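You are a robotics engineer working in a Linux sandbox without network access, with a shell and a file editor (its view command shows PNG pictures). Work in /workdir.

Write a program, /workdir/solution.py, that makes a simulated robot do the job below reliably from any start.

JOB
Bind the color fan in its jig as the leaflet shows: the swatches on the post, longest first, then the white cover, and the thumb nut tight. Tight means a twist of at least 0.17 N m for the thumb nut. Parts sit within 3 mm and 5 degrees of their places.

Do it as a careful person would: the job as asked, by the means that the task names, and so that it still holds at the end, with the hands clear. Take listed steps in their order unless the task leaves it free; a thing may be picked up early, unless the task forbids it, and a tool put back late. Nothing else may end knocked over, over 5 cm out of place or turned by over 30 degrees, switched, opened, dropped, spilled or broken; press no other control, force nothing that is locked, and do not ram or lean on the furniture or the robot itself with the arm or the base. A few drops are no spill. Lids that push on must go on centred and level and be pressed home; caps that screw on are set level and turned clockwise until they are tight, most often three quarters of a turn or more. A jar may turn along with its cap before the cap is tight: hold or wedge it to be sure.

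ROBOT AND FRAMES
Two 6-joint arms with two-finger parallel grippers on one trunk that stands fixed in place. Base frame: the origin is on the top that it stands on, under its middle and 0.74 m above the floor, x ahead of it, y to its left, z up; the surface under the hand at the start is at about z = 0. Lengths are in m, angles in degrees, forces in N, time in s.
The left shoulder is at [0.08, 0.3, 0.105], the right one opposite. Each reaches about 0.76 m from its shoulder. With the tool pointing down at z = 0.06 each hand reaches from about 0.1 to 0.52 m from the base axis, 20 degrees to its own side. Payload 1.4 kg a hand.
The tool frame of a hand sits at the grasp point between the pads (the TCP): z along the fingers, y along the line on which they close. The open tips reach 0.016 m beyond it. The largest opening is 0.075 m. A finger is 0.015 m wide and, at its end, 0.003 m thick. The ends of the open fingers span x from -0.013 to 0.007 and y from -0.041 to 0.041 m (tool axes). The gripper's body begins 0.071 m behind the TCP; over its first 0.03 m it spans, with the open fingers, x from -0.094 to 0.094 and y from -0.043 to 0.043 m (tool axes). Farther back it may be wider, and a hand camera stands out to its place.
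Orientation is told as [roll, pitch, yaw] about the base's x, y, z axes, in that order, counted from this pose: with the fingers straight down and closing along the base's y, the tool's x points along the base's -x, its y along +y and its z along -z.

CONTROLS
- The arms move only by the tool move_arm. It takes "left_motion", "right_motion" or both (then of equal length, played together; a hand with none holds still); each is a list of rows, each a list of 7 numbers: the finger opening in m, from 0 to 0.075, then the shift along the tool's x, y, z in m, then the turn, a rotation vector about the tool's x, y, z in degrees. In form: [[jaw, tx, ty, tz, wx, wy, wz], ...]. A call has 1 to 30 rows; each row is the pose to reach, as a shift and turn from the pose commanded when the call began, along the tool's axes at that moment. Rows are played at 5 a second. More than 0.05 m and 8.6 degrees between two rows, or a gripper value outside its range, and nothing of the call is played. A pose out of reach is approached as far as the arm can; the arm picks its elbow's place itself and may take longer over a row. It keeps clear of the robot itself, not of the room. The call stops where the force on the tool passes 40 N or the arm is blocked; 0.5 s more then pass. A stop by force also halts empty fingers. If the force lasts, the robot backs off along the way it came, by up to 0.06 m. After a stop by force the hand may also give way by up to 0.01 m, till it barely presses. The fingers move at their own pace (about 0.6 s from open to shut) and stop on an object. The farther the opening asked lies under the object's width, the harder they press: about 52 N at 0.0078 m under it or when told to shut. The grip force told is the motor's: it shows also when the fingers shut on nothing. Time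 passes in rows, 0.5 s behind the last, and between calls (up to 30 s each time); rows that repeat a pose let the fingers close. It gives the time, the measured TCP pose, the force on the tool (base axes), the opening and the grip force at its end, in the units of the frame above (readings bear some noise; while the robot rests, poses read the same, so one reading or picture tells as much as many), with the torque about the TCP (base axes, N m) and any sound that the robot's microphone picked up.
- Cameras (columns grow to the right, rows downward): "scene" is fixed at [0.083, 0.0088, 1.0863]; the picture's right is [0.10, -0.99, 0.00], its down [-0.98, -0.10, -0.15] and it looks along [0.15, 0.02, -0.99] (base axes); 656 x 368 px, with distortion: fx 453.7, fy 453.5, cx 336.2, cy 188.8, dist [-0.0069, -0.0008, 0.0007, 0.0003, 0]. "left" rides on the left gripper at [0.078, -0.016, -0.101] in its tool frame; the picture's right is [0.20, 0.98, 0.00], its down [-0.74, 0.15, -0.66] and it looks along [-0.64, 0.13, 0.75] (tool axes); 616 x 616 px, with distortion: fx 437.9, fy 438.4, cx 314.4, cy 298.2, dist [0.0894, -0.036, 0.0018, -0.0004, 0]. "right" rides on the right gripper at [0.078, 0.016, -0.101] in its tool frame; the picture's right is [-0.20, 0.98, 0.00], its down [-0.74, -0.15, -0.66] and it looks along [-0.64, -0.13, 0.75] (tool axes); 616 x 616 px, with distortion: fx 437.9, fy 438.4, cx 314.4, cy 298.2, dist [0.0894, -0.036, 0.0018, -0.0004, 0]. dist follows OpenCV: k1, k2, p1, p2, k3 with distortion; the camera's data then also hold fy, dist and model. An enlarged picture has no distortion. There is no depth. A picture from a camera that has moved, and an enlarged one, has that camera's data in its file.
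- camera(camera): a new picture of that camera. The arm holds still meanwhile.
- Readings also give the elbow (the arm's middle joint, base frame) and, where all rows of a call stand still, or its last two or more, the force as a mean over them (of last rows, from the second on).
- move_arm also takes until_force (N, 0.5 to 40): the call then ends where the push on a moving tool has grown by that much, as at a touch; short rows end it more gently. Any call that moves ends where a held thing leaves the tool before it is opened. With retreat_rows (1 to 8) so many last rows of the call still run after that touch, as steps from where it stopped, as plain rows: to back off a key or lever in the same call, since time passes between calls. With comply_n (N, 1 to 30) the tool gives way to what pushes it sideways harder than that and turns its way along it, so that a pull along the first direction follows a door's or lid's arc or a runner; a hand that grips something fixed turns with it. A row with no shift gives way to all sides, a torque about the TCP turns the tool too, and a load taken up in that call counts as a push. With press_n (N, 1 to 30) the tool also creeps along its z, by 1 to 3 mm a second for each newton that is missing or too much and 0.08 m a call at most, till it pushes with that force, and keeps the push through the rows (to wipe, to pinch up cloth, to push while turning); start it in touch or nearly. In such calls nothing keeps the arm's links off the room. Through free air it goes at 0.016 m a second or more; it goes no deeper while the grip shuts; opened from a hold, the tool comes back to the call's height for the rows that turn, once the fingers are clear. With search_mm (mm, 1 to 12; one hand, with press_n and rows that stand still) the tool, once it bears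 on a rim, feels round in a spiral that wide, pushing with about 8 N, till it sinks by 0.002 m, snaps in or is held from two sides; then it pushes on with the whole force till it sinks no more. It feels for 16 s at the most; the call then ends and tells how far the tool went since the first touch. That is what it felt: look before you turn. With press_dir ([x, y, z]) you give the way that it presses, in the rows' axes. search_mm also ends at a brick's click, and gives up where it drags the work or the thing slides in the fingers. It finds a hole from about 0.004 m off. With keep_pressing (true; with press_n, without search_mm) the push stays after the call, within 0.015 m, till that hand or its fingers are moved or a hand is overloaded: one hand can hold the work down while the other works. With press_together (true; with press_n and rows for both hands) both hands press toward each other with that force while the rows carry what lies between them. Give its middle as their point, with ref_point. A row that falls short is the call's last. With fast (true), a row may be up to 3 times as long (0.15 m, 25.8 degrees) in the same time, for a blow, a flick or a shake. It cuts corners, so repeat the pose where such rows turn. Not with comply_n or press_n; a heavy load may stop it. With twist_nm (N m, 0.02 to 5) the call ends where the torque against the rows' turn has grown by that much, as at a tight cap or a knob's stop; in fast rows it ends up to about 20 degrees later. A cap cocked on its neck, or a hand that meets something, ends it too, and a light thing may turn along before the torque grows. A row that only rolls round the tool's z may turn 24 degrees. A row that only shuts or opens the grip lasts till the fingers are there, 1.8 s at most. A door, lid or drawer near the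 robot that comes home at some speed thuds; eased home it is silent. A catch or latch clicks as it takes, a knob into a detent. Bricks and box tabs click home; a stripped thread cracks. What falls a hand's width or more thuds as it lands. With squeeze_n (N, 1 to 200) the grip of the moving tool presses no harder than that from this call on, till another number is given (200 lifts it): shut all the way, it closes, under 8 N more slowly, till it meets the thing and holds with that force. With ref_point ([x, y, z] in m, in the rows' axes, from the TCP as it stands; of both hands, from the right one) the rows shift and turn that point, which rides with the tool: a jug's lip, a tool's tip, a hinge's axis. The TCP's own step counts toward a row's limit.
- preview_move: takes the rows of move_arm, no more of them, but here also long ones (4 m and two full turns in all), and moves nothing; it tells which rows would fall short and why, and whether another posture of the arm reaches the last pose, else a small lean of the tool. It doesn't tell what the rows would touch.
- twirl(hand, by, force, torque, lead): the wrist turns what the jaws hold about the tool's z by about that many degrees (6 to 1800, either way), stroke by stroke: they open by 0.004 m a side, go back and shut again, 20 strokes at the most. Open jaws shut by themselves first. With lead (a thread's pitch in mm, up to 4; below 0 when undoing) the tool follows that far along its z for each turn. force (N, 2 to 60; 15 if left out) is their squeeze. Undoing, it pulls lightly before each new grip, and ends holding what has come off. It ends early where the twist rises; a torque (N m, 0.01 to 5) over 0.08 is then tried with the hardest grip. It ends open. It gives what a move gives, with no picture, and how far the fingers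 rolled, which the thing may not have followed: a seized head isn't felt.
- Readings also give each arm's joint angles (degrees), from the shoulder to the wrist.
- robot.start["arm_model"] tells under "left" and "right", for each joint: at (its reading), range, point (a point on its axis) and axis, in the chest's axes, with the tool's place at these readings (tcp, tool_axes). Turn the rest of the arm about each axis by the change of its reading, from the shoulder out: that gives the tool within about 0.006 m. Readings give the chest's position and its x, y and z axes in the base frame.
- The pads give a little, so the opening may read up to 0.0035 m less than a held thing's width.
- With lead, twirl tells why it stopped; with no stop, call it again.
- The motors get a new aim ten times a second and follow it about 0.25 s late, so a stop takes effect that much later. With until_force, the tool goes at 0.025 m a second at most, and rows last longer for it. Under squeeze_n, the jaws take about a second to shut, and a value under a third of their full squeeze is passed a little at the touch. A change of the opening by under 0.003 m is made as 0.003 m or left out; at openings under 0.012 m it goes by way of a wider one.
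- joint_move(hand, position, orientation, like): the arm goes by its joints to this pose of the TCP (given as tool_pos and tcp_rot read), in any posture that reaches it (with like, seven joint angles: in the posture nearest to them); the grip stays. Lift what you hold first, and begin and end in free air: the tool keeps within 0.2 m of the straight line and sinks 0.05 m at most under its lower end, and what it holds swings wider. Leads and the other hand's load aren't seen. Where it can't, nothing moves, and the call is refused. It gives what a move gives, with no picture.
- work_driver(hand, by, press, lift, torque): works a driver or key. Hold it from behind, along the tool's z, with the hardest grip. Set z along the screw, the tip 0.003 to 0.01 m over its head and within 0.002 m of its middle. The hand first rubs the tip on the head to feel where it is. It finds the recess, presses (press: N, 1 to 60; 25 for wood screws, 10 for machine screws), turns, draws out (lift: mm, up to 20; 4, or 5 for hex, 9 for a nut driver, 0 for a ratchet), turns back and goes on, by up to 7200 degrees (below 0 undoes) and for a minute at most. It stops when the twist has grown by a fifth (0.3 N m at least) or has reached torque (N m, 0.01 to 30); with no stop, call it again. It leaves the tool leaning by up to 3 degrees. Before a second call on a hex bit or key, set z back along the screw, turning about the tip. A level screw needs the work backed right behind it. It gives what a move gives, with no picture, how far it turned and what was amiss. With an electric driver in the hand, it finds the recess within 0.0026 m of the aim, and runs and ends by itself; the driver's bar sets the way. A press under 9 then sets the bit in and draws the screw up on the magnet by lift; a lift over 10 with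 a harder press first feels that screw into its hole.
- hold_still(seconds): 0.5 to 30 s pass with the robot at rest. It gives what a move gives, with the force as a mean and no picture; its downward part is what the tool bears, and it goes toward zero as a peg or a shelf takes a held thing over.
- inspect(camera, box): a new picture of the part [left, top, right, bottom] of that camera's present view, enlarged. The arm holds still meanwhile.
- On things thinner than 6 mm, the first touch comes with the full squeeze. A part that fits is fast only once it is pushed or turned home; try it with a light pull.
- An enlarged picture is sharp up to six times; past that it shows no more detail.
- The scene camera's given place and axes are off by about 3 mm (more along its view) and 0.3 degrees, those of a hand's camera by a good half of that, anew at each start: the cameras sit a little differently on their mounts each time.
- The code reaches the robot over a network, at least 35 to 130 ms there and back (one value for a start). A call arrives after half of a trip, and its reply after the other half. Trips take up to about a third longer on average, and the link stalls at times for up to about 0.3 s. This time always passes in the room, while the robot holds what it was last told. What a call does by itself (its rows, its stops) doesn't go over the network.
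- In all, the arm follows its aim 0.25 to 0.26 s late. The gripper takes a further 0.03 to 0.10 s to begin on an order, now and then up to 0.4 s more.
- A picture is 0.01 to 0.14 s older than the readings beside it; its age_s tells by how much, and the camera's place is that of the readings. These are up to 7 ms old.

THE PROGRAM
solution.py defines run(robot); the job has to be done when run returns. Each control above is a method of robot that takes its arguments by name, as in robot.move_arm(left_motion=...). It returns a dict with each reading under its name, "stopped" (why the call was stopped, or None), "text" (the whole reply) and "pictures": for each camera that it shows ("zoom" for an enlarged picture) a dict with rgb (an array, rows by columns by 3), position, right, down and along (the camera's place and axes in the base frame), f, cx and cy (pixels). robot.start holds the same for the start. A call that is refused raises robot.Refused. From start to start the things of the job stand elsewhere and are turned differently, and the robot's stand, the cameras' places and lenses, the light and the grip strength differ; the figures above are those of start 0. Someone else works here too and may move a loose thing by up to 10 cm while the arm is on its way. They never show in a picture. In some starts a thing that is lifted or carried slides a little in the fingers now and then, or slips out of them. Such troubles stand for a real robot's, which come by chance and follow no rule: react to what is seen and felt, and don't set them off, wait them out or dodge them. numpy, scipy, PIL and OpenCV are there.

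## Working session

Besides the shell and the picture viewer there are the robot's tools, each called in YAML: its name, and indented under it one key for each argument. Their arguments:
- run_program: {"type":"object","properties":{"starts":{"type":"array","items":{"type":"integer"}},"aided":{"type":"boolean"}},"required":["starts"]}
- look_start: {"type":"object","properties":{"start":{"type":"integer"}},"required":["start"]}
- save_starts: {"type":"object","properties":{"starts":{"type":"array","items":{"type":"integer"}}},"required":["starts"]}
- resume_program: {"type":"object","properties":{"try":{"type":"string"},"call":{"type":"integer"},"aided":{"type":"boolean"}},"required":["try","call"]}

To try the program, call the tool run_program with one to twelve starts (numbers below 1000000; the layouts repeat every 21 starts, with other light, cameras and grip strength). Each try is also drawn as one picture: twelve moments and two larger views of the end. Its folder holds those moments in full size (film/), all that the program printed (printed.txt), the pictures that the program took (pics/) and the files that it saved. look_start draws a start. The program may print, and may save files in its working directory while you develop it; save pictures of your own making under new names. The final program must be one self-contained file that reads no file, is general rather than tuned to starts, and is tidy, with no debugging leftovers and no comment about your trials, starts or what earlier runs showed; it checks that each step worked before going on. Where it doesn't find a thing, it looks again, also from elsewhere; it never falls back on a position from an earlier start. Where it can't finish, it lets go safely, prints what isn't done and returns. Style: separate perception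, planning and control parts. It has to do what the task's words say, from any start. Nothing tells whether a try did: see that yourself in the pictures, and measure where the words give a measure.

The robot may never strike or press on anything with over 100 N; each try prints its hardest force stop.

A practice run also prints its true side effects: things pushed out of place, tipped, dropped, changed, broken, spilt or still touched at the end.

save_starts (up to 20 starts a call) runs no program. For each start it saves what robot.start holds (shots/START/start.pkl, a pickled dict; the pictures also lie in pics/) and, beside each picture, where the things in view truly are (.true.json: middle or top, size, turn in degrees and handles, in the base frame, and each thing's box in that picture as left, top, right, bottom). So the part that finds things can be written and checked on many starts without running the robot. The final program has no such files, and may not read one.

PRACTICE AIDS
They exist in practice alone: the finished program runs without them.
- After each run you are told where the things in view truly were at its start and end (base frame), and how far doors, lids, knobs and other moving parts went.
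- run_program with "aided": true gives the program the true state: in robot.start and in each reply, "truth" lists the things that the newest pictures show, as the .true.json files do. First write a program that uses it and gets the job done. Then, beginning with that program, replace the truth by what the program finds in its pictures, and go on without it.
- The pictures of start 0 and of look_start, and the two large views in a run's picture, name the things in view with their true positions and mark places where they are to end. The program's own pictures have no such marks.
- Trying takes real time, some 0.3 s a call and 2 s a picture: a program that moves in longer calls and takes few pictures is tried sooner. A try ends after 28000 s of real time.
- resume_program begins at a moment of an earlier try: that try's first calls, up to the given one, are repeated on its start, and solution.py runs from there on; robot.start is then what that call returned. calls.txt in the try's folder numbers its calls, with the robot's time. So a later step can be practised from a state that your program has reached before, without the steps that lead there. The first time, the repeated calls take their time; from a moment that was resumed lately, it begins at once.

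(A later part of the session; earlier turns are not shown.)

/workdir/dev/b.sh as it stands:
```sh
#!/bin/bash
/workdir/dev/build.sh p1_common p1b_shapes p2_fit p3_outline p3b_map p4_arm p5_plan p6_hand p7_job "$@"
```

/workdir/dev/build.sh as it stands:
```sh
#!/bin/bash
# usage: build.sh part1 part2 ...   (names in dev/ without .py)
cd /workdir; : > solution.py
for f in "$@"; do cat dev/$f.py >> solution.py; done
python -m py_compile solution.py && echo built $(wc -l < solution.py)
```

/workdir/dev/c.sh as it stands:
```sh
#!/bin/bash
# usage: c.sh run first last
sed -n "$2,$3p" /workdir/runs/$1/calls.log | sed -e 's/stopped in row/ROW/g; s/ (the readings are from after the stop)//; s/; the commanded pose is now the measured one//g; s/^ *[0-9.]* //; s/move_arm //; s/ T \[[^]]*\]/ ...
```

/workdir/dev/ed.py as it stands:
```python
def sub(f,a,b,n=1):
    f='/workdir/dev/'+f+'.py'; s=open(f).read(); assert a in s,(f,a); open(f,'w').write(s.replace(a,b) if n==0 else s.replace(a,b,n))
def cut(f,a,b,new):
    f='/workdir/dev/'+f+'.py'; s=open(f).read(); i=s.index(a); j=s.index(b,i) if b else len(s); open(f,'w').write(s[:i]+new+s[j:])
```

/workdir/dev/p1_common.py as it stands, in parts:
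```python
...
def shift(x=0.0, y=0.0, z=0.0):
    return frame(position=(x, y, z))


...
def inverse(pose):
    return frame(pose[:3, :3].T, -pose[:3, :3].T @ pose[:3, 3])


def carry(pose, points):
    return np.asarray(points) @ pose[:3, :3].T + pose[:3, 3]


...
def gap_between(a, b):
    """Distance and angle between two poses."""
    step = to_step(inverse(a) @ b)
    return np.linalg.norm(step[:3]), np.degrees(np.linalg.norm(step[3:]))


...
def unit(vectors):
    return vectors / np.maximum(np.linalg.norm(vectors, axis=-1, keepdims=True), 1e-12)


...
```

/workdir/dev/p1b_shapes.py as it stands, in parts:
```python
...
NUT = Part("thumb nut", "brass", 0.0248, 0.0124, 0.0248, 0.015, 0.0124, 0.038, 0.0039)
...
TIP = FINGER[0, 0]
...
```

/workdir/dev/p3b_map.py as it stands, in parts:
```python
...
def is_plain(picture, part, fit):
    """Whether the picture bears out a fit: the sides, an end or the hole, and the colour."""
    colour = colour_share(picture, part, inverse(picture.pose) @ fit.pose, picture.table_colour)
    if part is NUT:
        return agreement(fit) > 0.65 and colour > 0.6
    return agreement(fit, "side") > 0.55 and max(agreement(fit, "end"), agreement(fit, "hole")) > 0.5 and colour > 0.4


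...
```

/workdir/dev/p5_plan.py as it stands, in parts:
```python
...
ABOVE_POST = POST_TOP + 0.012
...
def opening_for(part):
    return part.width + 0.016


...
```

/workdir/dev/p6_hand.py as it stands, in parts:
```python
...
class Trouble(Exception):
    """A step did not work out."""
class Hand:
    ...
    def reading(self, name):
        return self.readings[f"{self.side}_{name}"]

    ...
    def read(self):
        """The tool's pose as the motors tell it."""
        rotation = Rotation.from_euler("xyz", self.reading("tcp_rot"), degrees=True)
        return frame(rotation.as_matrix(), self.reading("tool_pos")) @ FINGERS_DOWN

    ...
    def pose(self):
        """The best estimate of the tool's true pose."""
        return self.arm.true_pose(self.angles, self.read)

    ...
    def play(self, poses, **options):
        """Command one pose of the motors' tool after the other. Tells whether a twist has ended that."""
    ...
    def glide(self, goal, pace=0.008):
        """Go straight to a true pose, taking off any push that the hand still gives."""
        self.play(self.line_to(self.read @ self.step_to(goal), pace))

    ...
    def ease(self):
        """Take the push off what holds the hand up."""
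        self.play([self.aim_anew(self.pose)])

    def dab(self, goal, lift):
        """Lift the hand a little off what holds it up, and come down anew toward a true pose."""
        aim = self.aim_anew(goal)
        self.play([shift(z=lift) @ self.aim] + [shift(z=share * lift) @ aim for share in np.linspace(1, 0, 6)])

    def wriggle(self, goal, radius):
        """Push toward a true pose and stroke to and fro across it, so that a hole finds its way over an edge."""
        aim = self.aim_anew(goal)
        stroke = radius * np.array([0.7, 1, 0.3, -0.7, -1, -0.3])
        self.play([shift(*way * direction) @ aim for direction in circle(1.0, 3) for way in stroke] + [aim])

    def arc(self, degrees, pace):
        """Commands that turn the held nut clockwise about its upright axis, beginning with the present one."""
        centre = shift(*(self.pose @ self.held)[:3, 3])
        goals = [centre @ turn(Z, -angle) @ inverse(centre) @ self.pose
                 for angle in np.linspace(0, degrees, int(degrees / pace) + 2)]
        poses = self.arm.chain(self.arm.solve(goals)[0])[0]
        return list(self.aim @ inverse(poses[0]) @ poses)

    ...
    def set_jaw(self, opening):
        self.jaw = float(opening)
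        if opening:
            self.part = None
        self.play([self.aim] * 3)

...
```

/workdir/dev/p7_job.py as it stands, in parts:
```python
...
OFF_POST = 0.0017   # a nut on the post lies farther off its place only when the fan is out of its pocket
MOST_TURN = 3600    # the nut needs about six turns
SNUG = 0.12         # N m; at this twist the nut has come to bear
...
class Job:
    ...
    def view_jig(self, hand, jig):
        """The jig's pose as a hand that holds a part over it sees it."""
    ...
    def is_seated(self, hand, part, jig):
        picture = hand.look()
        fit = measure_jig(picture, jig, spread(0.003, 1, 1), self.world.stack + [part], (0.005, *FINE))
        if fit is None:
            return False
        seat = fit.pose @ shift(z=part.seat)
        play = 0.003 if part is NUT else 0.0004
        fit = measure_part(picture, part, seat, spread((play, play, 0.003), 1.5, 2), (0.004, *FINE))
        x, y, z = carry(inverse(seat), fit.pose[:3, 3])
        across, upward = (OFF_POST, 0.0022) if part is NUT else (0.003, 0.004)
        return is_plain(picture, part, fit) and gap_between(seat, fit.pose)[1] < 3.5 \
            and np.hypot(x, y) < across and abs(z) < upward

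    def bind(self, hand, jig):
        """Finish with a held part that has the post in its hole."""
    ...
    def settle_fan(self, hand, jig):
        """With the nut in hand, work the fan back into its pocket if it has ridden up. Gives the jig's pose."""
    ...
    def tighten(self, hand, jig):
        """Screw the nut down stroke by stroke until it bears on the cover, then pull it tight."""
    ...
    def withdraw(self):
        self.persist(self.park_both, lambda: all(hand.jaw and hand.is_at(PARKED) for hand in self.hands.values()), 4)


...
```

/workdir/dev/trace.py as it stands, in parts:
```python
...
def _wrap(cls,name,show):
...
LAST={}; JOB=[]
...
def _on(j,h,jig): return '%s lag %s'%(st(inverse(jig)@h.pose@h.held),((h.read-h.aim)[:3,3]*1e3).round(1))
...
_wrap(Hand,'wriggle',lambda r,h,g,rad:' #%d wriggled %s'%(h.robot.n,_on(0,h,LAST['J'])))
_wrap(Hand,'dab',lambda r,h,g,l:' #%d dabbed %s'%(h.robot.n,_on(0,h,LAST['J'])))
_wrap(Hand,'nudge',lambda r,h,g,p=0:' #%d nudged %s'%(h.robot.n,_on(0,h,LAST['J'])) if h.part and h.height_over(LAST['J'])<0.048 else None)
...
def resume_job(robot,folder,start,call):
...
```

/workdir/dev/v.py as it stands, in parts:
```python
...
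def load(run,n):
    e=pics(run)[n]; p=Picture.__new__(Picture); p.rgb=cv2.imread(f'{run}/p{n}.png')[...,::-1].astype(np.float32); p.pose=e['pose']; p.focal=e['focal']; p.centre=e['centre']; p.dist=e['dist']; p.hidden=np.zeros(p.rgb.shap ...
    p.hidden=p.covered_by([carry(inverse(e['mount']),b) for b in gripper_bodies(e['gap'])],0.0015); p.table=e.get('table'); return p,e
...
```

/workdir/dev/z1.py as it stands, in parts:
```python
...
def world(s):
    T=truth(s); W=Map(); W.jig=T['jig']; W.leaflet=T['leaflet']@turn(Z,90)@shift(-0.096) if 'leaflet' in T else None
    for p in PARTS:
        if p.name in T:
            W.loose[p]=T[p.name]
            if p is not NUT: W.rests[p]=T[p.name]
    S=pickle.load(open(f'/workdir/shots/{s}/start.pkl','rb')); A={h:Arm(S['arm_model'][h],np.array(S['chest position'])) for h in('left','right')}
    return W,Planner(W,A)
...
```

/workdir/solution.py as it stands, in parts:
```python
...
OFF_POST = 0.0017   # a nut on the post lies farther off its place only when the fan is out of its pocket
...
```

```bash
cd /workdir; ls dev/e*.py; cat dev/e13.py 2>/dev/null | head -30; python - <<'E'
import pickle
S=pickle.load(open('/workdir/runs/031_start61/states.pkl','rb')); print(sorted(S)); print(S[224].keys(), S[224]['side'])
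E
dev/c.sh 031_start61 322 350 | cut -c1-190; ls shots | grep -x 61
```

```text
dev/e1.py
dev/e10.py
dev/e11.py
dev/e12.py
dev/e13.py
dev/e14.py
dev/e15.py
dev/e2.py
dev/e3.py
dev/e4.py
dev/e5.py
dev/e6.py
dev/e7.py
dev/e8.py
dev/e9.py
dev/ed.py

def _run(robot):
    j,s=resume_job(robot.r,'026_start17',17,231)
    print(j.persist(functools.partial(j.try_part,NUT),lambda:NUT in j.world.stack,8)); j.withdraw()
[16, 49, 82, 112, 140, 169, 199, 224]
dict_keys(['world', 'hands', 'jig', 'aim', 'side']) right
322 480.9 r 25x jaw 0 [-1.3, 5.4, 0.8] [-2.5, -3.7, 179.9] {'twist_nm': 0.12} -> [318.1, -84.1, 57.0] [-0.6, 0.1, -48.0] F [-2.0, -1.5, 0.6] q [32.5, 17.3, 100.1, 63.2, 90.0, 80.5] 23.4 54.7
323 482.3 r 3x jaw 41 [0.0, 0.0, 0.0] [0.0, 0.0, 0.0]  -> [318.3, -83.5, 56.4] [-0.8, 0.1, -48.0] F [-0.2, -0.2, -0.1] q [32.6, 17.6, 100.0, 63.3, 90.0, 80.6] 40.3 0.1  
324 486.1 r 16x jaw 41 [-1.9, 7.4, -3.4] [1.2, 4.2, -176.2] {'fast': True} -> [325.4, -78.1, 60.2] [2.8, 0.5, 128.2] F [1.0, -0.2, 0.5] q [47.1, 21.1, 94.5, 67.3, 90.1, -81.1] 40.3 0.0  
325 camera {'camera': 'right'}
326 487.3 r 2x jaw 41 [0.9, 1.6, 3.3] [-0.1, 0.4, -0.3]  -> [324.3, -80.0, 56.7] [3.2, 0.9, 128.6] F [0.8, 1.1, 1.1] q [47.2, 21.2, 95.3, 66.8, 90.4, -81.3] 40.3 0.0  
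327 camera {'camera': 'right'}
328 488.9 r 3x jaw 0 [0.0, 0.0, 0.0] [0.0, 0.0, 0.0]  -> [324.5, -80.1, 56.7] [3.2, 0.9, 128.5] F [0.9, 0.1, 0.8] q [47.2, 21.2, 95.3, 66.8, 90.4, -81.3] 23.4 55.3  
329 camera {'camera': 'right'}
330 491.1 r 7x jaw 0 [-1.2, -1.1, 6.2] [0.0, 0.0, 0.0]  -> [324.9, -79.9, 56.3] [3.2, 1.0, 128.5] F [3.2, 3.0, 4.6] q [47.2, 21.3, 95.1, 66.8, 90.5, -81.2] 23.4 54.8  
331 495.5 r 19x jaw 0 [0.0, 0.0, 0.4] [0.0, -0.0, 0.0]  -> [324.4, -79.8, 56.4] [2.9, 1.2, 128.8] F [0.8, 0.8, 4.0] q [47.4, 21.0, 95.6, 66.5, 90.8, -81.3] 23.1 55.5  
332 496.3 r 1x jaw 0 [0.1, 0.4, -6.1] [-0.0, -0.0, -0.0]  -> [324.3, -80.1, 56.8] [3.0, 1.2, 128.8] F [-1.5, -2.3, 0.0] q [47.4, 21.0, 95.6, 66.6, 90.8, -81.3] 23.1 55.0  
333 camera {'camera': 'right'}
334 497.7 r 3x jaw 0 [-0.1, -0.7, 11.8] [-0.1, -0.1, 3.9]  -> [324.8, -80.2, 56.4] [2.6, 1.4, 126.4] F [-0.8, 0.8, 5.9] q [47.3, 21.2, 95.4, 66.3, 90.9, -79.0] 23.1 55.0  
335 498.9 r 3x jaw 0 [0.2, 0.0, -0.2] [-0.1, -0.1, 3.9]  -> [324.9, -80.2, 56.2] [2.5, 1.6, 122.9] F [-1.0, -0.3, 5.1] q [47.3, 21.7, 94.7, 66.4, 90.9, -75.6] 23.1 55.4  
336 500.1 r 3x jaw 0 [0.2, 0.0, -0.2] [-0.1, -0.1, 3.9]  -> [325.1, -80.3, 56.3] [2.4, 1.8, 119.3] F [-2.1, -0.9, 5.7] q [47.1, 22.3, 93.8, 66.7, 90.9, -72.1] 23.1 55.3  
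337 501.4 r 3x jaw 0 [0.2, 0.0, -0.2] [-0.1, -0.1, 3.9]  -> [325.6, -80.4, 56.7] [2.8, 2.0, 115.5] F [-0.6, 0.0, 5.3] q [46.8, 23.4, 92.3, 67.6, 90.9, -68.6] 23.1 55.0  
338 502.6 r 3x jaw 0 [0.2, 0.0, -0.1] [-0.1, -0.1, 3.9]  -> [325.7, -80.4, 56.8] [2.7, 2.2, 111.7] F [-1.1, -0.9, 5.5] q [46.6, 24.0, 91.5, 67.9, 90.8, -65.0] 23.1 54.7  
339 503.8 r 3x jaw 0 [0.2, 0.0, -0.1] [-0.1, -0.1, 3.9]  -> [325.9, -80.6, 56.9] [2.6, 2.3, 108.5] F [-1.0, -0.1, 5.3] q [46.4, 24.6, 90.6, 68.2, 90.8, -62.0] 23.1 54.7  
340 505.0 r 3x jaw 0 [0.2, 0.0, -0.1] [-0.1, -0.1, 3.9]  -> [325.9, -80.6, 57.0] [2.3, 2.4, 104.8] F [-0.5, -0.1, 6.3] q [46.2, 24.9, 90.2, 68.1, 90.9, -58.5] 23.4 55.1  
341 506.2 r 3x jaw 0 [0.2, 0.0, -0.1] [-0.1, -0.1, 3.9]  -> [326.1, -80.8, 57.1] [2.3, 2.6, 101.0] F [-1.3, -0.6, 5.7] q [45.9, 25.7, 89.1, 68.7, 90.8, -55.0] 23.4 54.6  
342 507.4 r 3x jaw 0 [0.2, 0.0, -0.1] [-0.1, -0.1, 3.9]  -> [326.1, -80.9, 57.2] [2.2, 2.8, 97.4] F [1.4, 1.1, 7.6] q [45.6, 26.2, 88.3, 68.9, 90.9, -51.7] 23.4 54.7  
343 508.2 r 1x jaw 0 [0.3, 0.3, -6.0] [0.0, 0.0, 0.0]  -> [325.9, -80.9, 57.4] [2.2, 2.8, 97.2] F [0.5, -1.5, 2.9] q [45.6, 26.1, 88.3, 69.0, 90.8, -51.5] 23.4 54.4  
344 509.6 r 3x jaw 41 [0.0, 0.0, 0.0] [0.0, 0.0, 0.0]  -> [325.0, -82.5, 52.9] [2.7, 3.3, 94.4] F [-1.7, -1.0, -0.1] q [45.3, 27.0, 88.2, 69.0, 90.7, -49.0] 41.3 0.0  
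345 511.8 r 8x jaw 41 [-1.3, 0.7, -4.7] [0.7, 0.5, -34.8] {'fast': True} -> [325.1, -79.8, 57.2] [3.1, 1.0, 128.5] F [-2.7, -3.3, -0.4] q [47.2, 21.2, 95.1, 66.9, 90.5, -81.3] 41.3 0.1  
346 513.0 r 3x jaw 41 [-0.1, -0.7, -17.6] [0.3, -0.1, 0.1]  -> [326.3, -78.7, 71.6] [3.1, 1.0, 128.5] F [0.6, 0.7, 0.0] q [47.2, 21.0, 92.1, 70.2, 90.5, -81.2] 41.3 0.1  
347 camera {'camera': 'right'}
348 514.3 r 2x jaw 41 [0.4, 0.5, -16.6] [0.1, 0.0, -0.1]  -> [326.3, -78.2, 87.7] [3.2, 1.0, 128.5] F [-0.8, -1.0, -2.4] q [47.2, 20.8, 88.7, 73.9, 90.5, -81.2] 41.3 0.1  
349 521.0 r 30x jaw 41 [185.0, 390.6, -25.6] [-0.9, 4.0, -166.5]  -> [139.1, -464.2, 137.5] [0.0, -1.6, -64.6] F [-0.9, 1.2, 0.3] q [-64.3, -11.5, 111.7, 78.1, 90.0, 0.3] 41.3 0.1  
350 522.6 r 5x jaw 41 [17.0, -76.6, -0.5] [0.9, 0.0, 25.0]  -> [61.8, -480.2, 138.6] [-0.1, -2.0, -89.6] F [-0.1, 1.3, -0.6] q [-89.4, -12.2, 112.0, 78.1, 90.1, 0.2] 41.3 0.1  
```

save_starts:
  starts: [61]

```text
shots/61: start.pkl, pics/000_scene.true.json, pics/000_right.true.json, pics/000_left.true.json
```

```bash
cd /workdir; cat > dev/e16.py <<'E'

def _run(robot):
    j,s=resume_job(robot.r,'031_start61',61,224); h=j.hands['right']; jig=s['jig']; h.aim=shift(-0.0003,-0.0011,-0.0003)@h.read
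    j.world.nut_height=0.038
    jig=j.view_jig(h,jig)
    for way in (0.005,0.008,0.011):
        nut=(h.pose@h.held)[:3,3]; d=(jig[:3,3]-nut)*[1,1,0]; w=way*unit(d)-0.002*Z; aim=h.aim
        h.play([shift(*k*w)@aim for k in (0.3,0.6,1,1)]); print('pushed',_on(0,h,jig),h.reading('force'))
        h.play([shift(*k*w)@aim for k in (0.5,0)]); jig=j.view_jig(h,jig)
    h.set_jaw(opening_for(NUT)); h.glide(shift(z=ABOVE_POST - carry(h.pose, TIP * Z)[2]) @ h.pose); j.is_seated(h,NUT,jig); j.withdraw()
    sys.stdout.flush(); print(open('log.txt').read(),file=sys.__stdout__)
E
dev/b.sh dbg trace e16
```

```text
built 2288
```

resume_program:
  try: "031_start61"
  call: 332

```text
start 61: the program ran to its end; ended at 517 s after 16 calls; force stops 0; side effects: none; picture: runs/039_start61/film.png
truly, at the start (base frame, m): red swatch middle [0.342, -0.428, 0.014], turned -71.0 degrees; orange swatch middle [0.311, 0.122, 0.014], turned -96.0 degrees; yellow swatch middle [0.176, 0.136, 0.014], turned -96.0 degrees; green swatch middle [0.406, -0.406, 0.014], turned -71.0 degrees; blue swatch middle [0.244, 0.129, 0.014], turned -96.0 degrees; fan front cover middle [0.277, -0.449, 0.014], turned -71.0 degrees; thumb nut middle [0.25, -0.157, 0.008], turned -53.0 degrees; drying rest middle [0.342, -0.428, 0.006], turned -71.0 degrees; fan back cover middle [0.318, -0.15, 0.028], turned -90.0 degrees; drying rest middle [0.244, 0.129, 0.006], turned -96.0 degrees; fan leaflet middle [0.589, -0.076, 0.133], turned -76.0 degrees
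truly, at the end (base frame, m): red swatch middle [0.318, -0.143, 0.016], turned -90.0 degrees; orange swatch middle [0.318, -0.136, 0.02], turned -90.0 degrees; yellow swatch middle [0.318, -0.129, 0.024], turned -90.0 degrees; green swatch middle [0.318, -0.122, 0.028], turned -90.0 degrees; blue swatch middle [0.318, -0.115, 0.032], turned -90.0 degrees; fan front cover middle [0.318, -0.108, 0.036], turned -90.0 degrees; thumb nut middle [0.318, -0.075, 0.045], turned 82.0 degrees; drying rest middle [0.342, -0.427, 0.006], turned -71.0 degrees; drying rest middle [0.244, 0.129, 0.006], turned -96.0 degrees
 #1 post [  1.37  -0.25  37.77 |  0.74 -0.96 -44.20] lag [0.3 1.1 0.3] held [ 0.7  0.1 19.2] jig [ 0.  -0.  -0.3] | p0 0.91 br 12/12 ho 18/24 si 28/28 | p0 1.00 en 34/34 pi 16/16 si 64/64
pushed [ -0.10  -0.93  37.48 |  0.67 -1.28 -44.21] lag [-0.3 -2.4  2.1] [0.3, -3.1, 0.2]
 #4 post [  1.02  -0.05  37.75 |  0.64 -1.34 -44.39] lag [0.5 1.7 0.3] held [ 0.7  0.1 19.2] jig [-0.2 -0.1 -0.3] | p1 0.88 br 12/12 ho 16/24 si 28/28 | p1 1.00 en 34/34 pi 16/16 si 63/63
pushed [ -2.57  -1.21  37.79 |  0.80 -1.44 -44.30] lag [ 0.9 -2.6  2.4] [2.3, -0.4, 2.7]
 #7 post [ -1.22  -0.11  37.80 |  0.90 -0.99 -44.12] lag [1.  3.2 0.5] held [ 0.7  0.1 19.2] jig [ 0.4  0.5 -0.1] | p2 0.88 br 12/12 ho 16/24 si 28/28 | p2 1.00 en 33/33 pi 16/16 si 63/63
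pushed [  0.88  -0.53  37.21 |  0.69  0.65 -43.58] lag [ 1.5 11.6  1.6] [0.6, 4.9, 3.0]
 #10 post [ -0.37  -0.04  37.62 |  0.05 -0.50 -43.74] lag [0.2 2.7 0. ] held [ 0.7  0.1 19.2] jig [ 0.  -0.4 -0.4] | p3 0.94 br 12/12 ho 20/24 si 28/28 | p3 1.00 en 33/33 pi 16/16 si 62/62
 SEATED True thumb nut [  0.17   0.36  -0.60 |  0.14 -0.16  0.15] p4 0.94 br 18/18 ho 22/24 si 59/63 t=507

 #10 post [ -0.37  -0.04  37.62 |  0.05 -0.50 -43.74] lag [0.2 2.7 0. ] held [ 0.7  0.1 19.2] jig [ 0.  -0.4 -0.4] | p3 0.94 br 12/12 ho 20/24 si 28/28 | p3 1.00 en 33/33 pi 16/16 si 62/62
 SEATED True thumb nut [  0.17   0.36  -0.60 |  0.14 -0.16  0.15] p4 0.94 br 18/18 ho 22/24 si 59/63 t=507
real time 101
```

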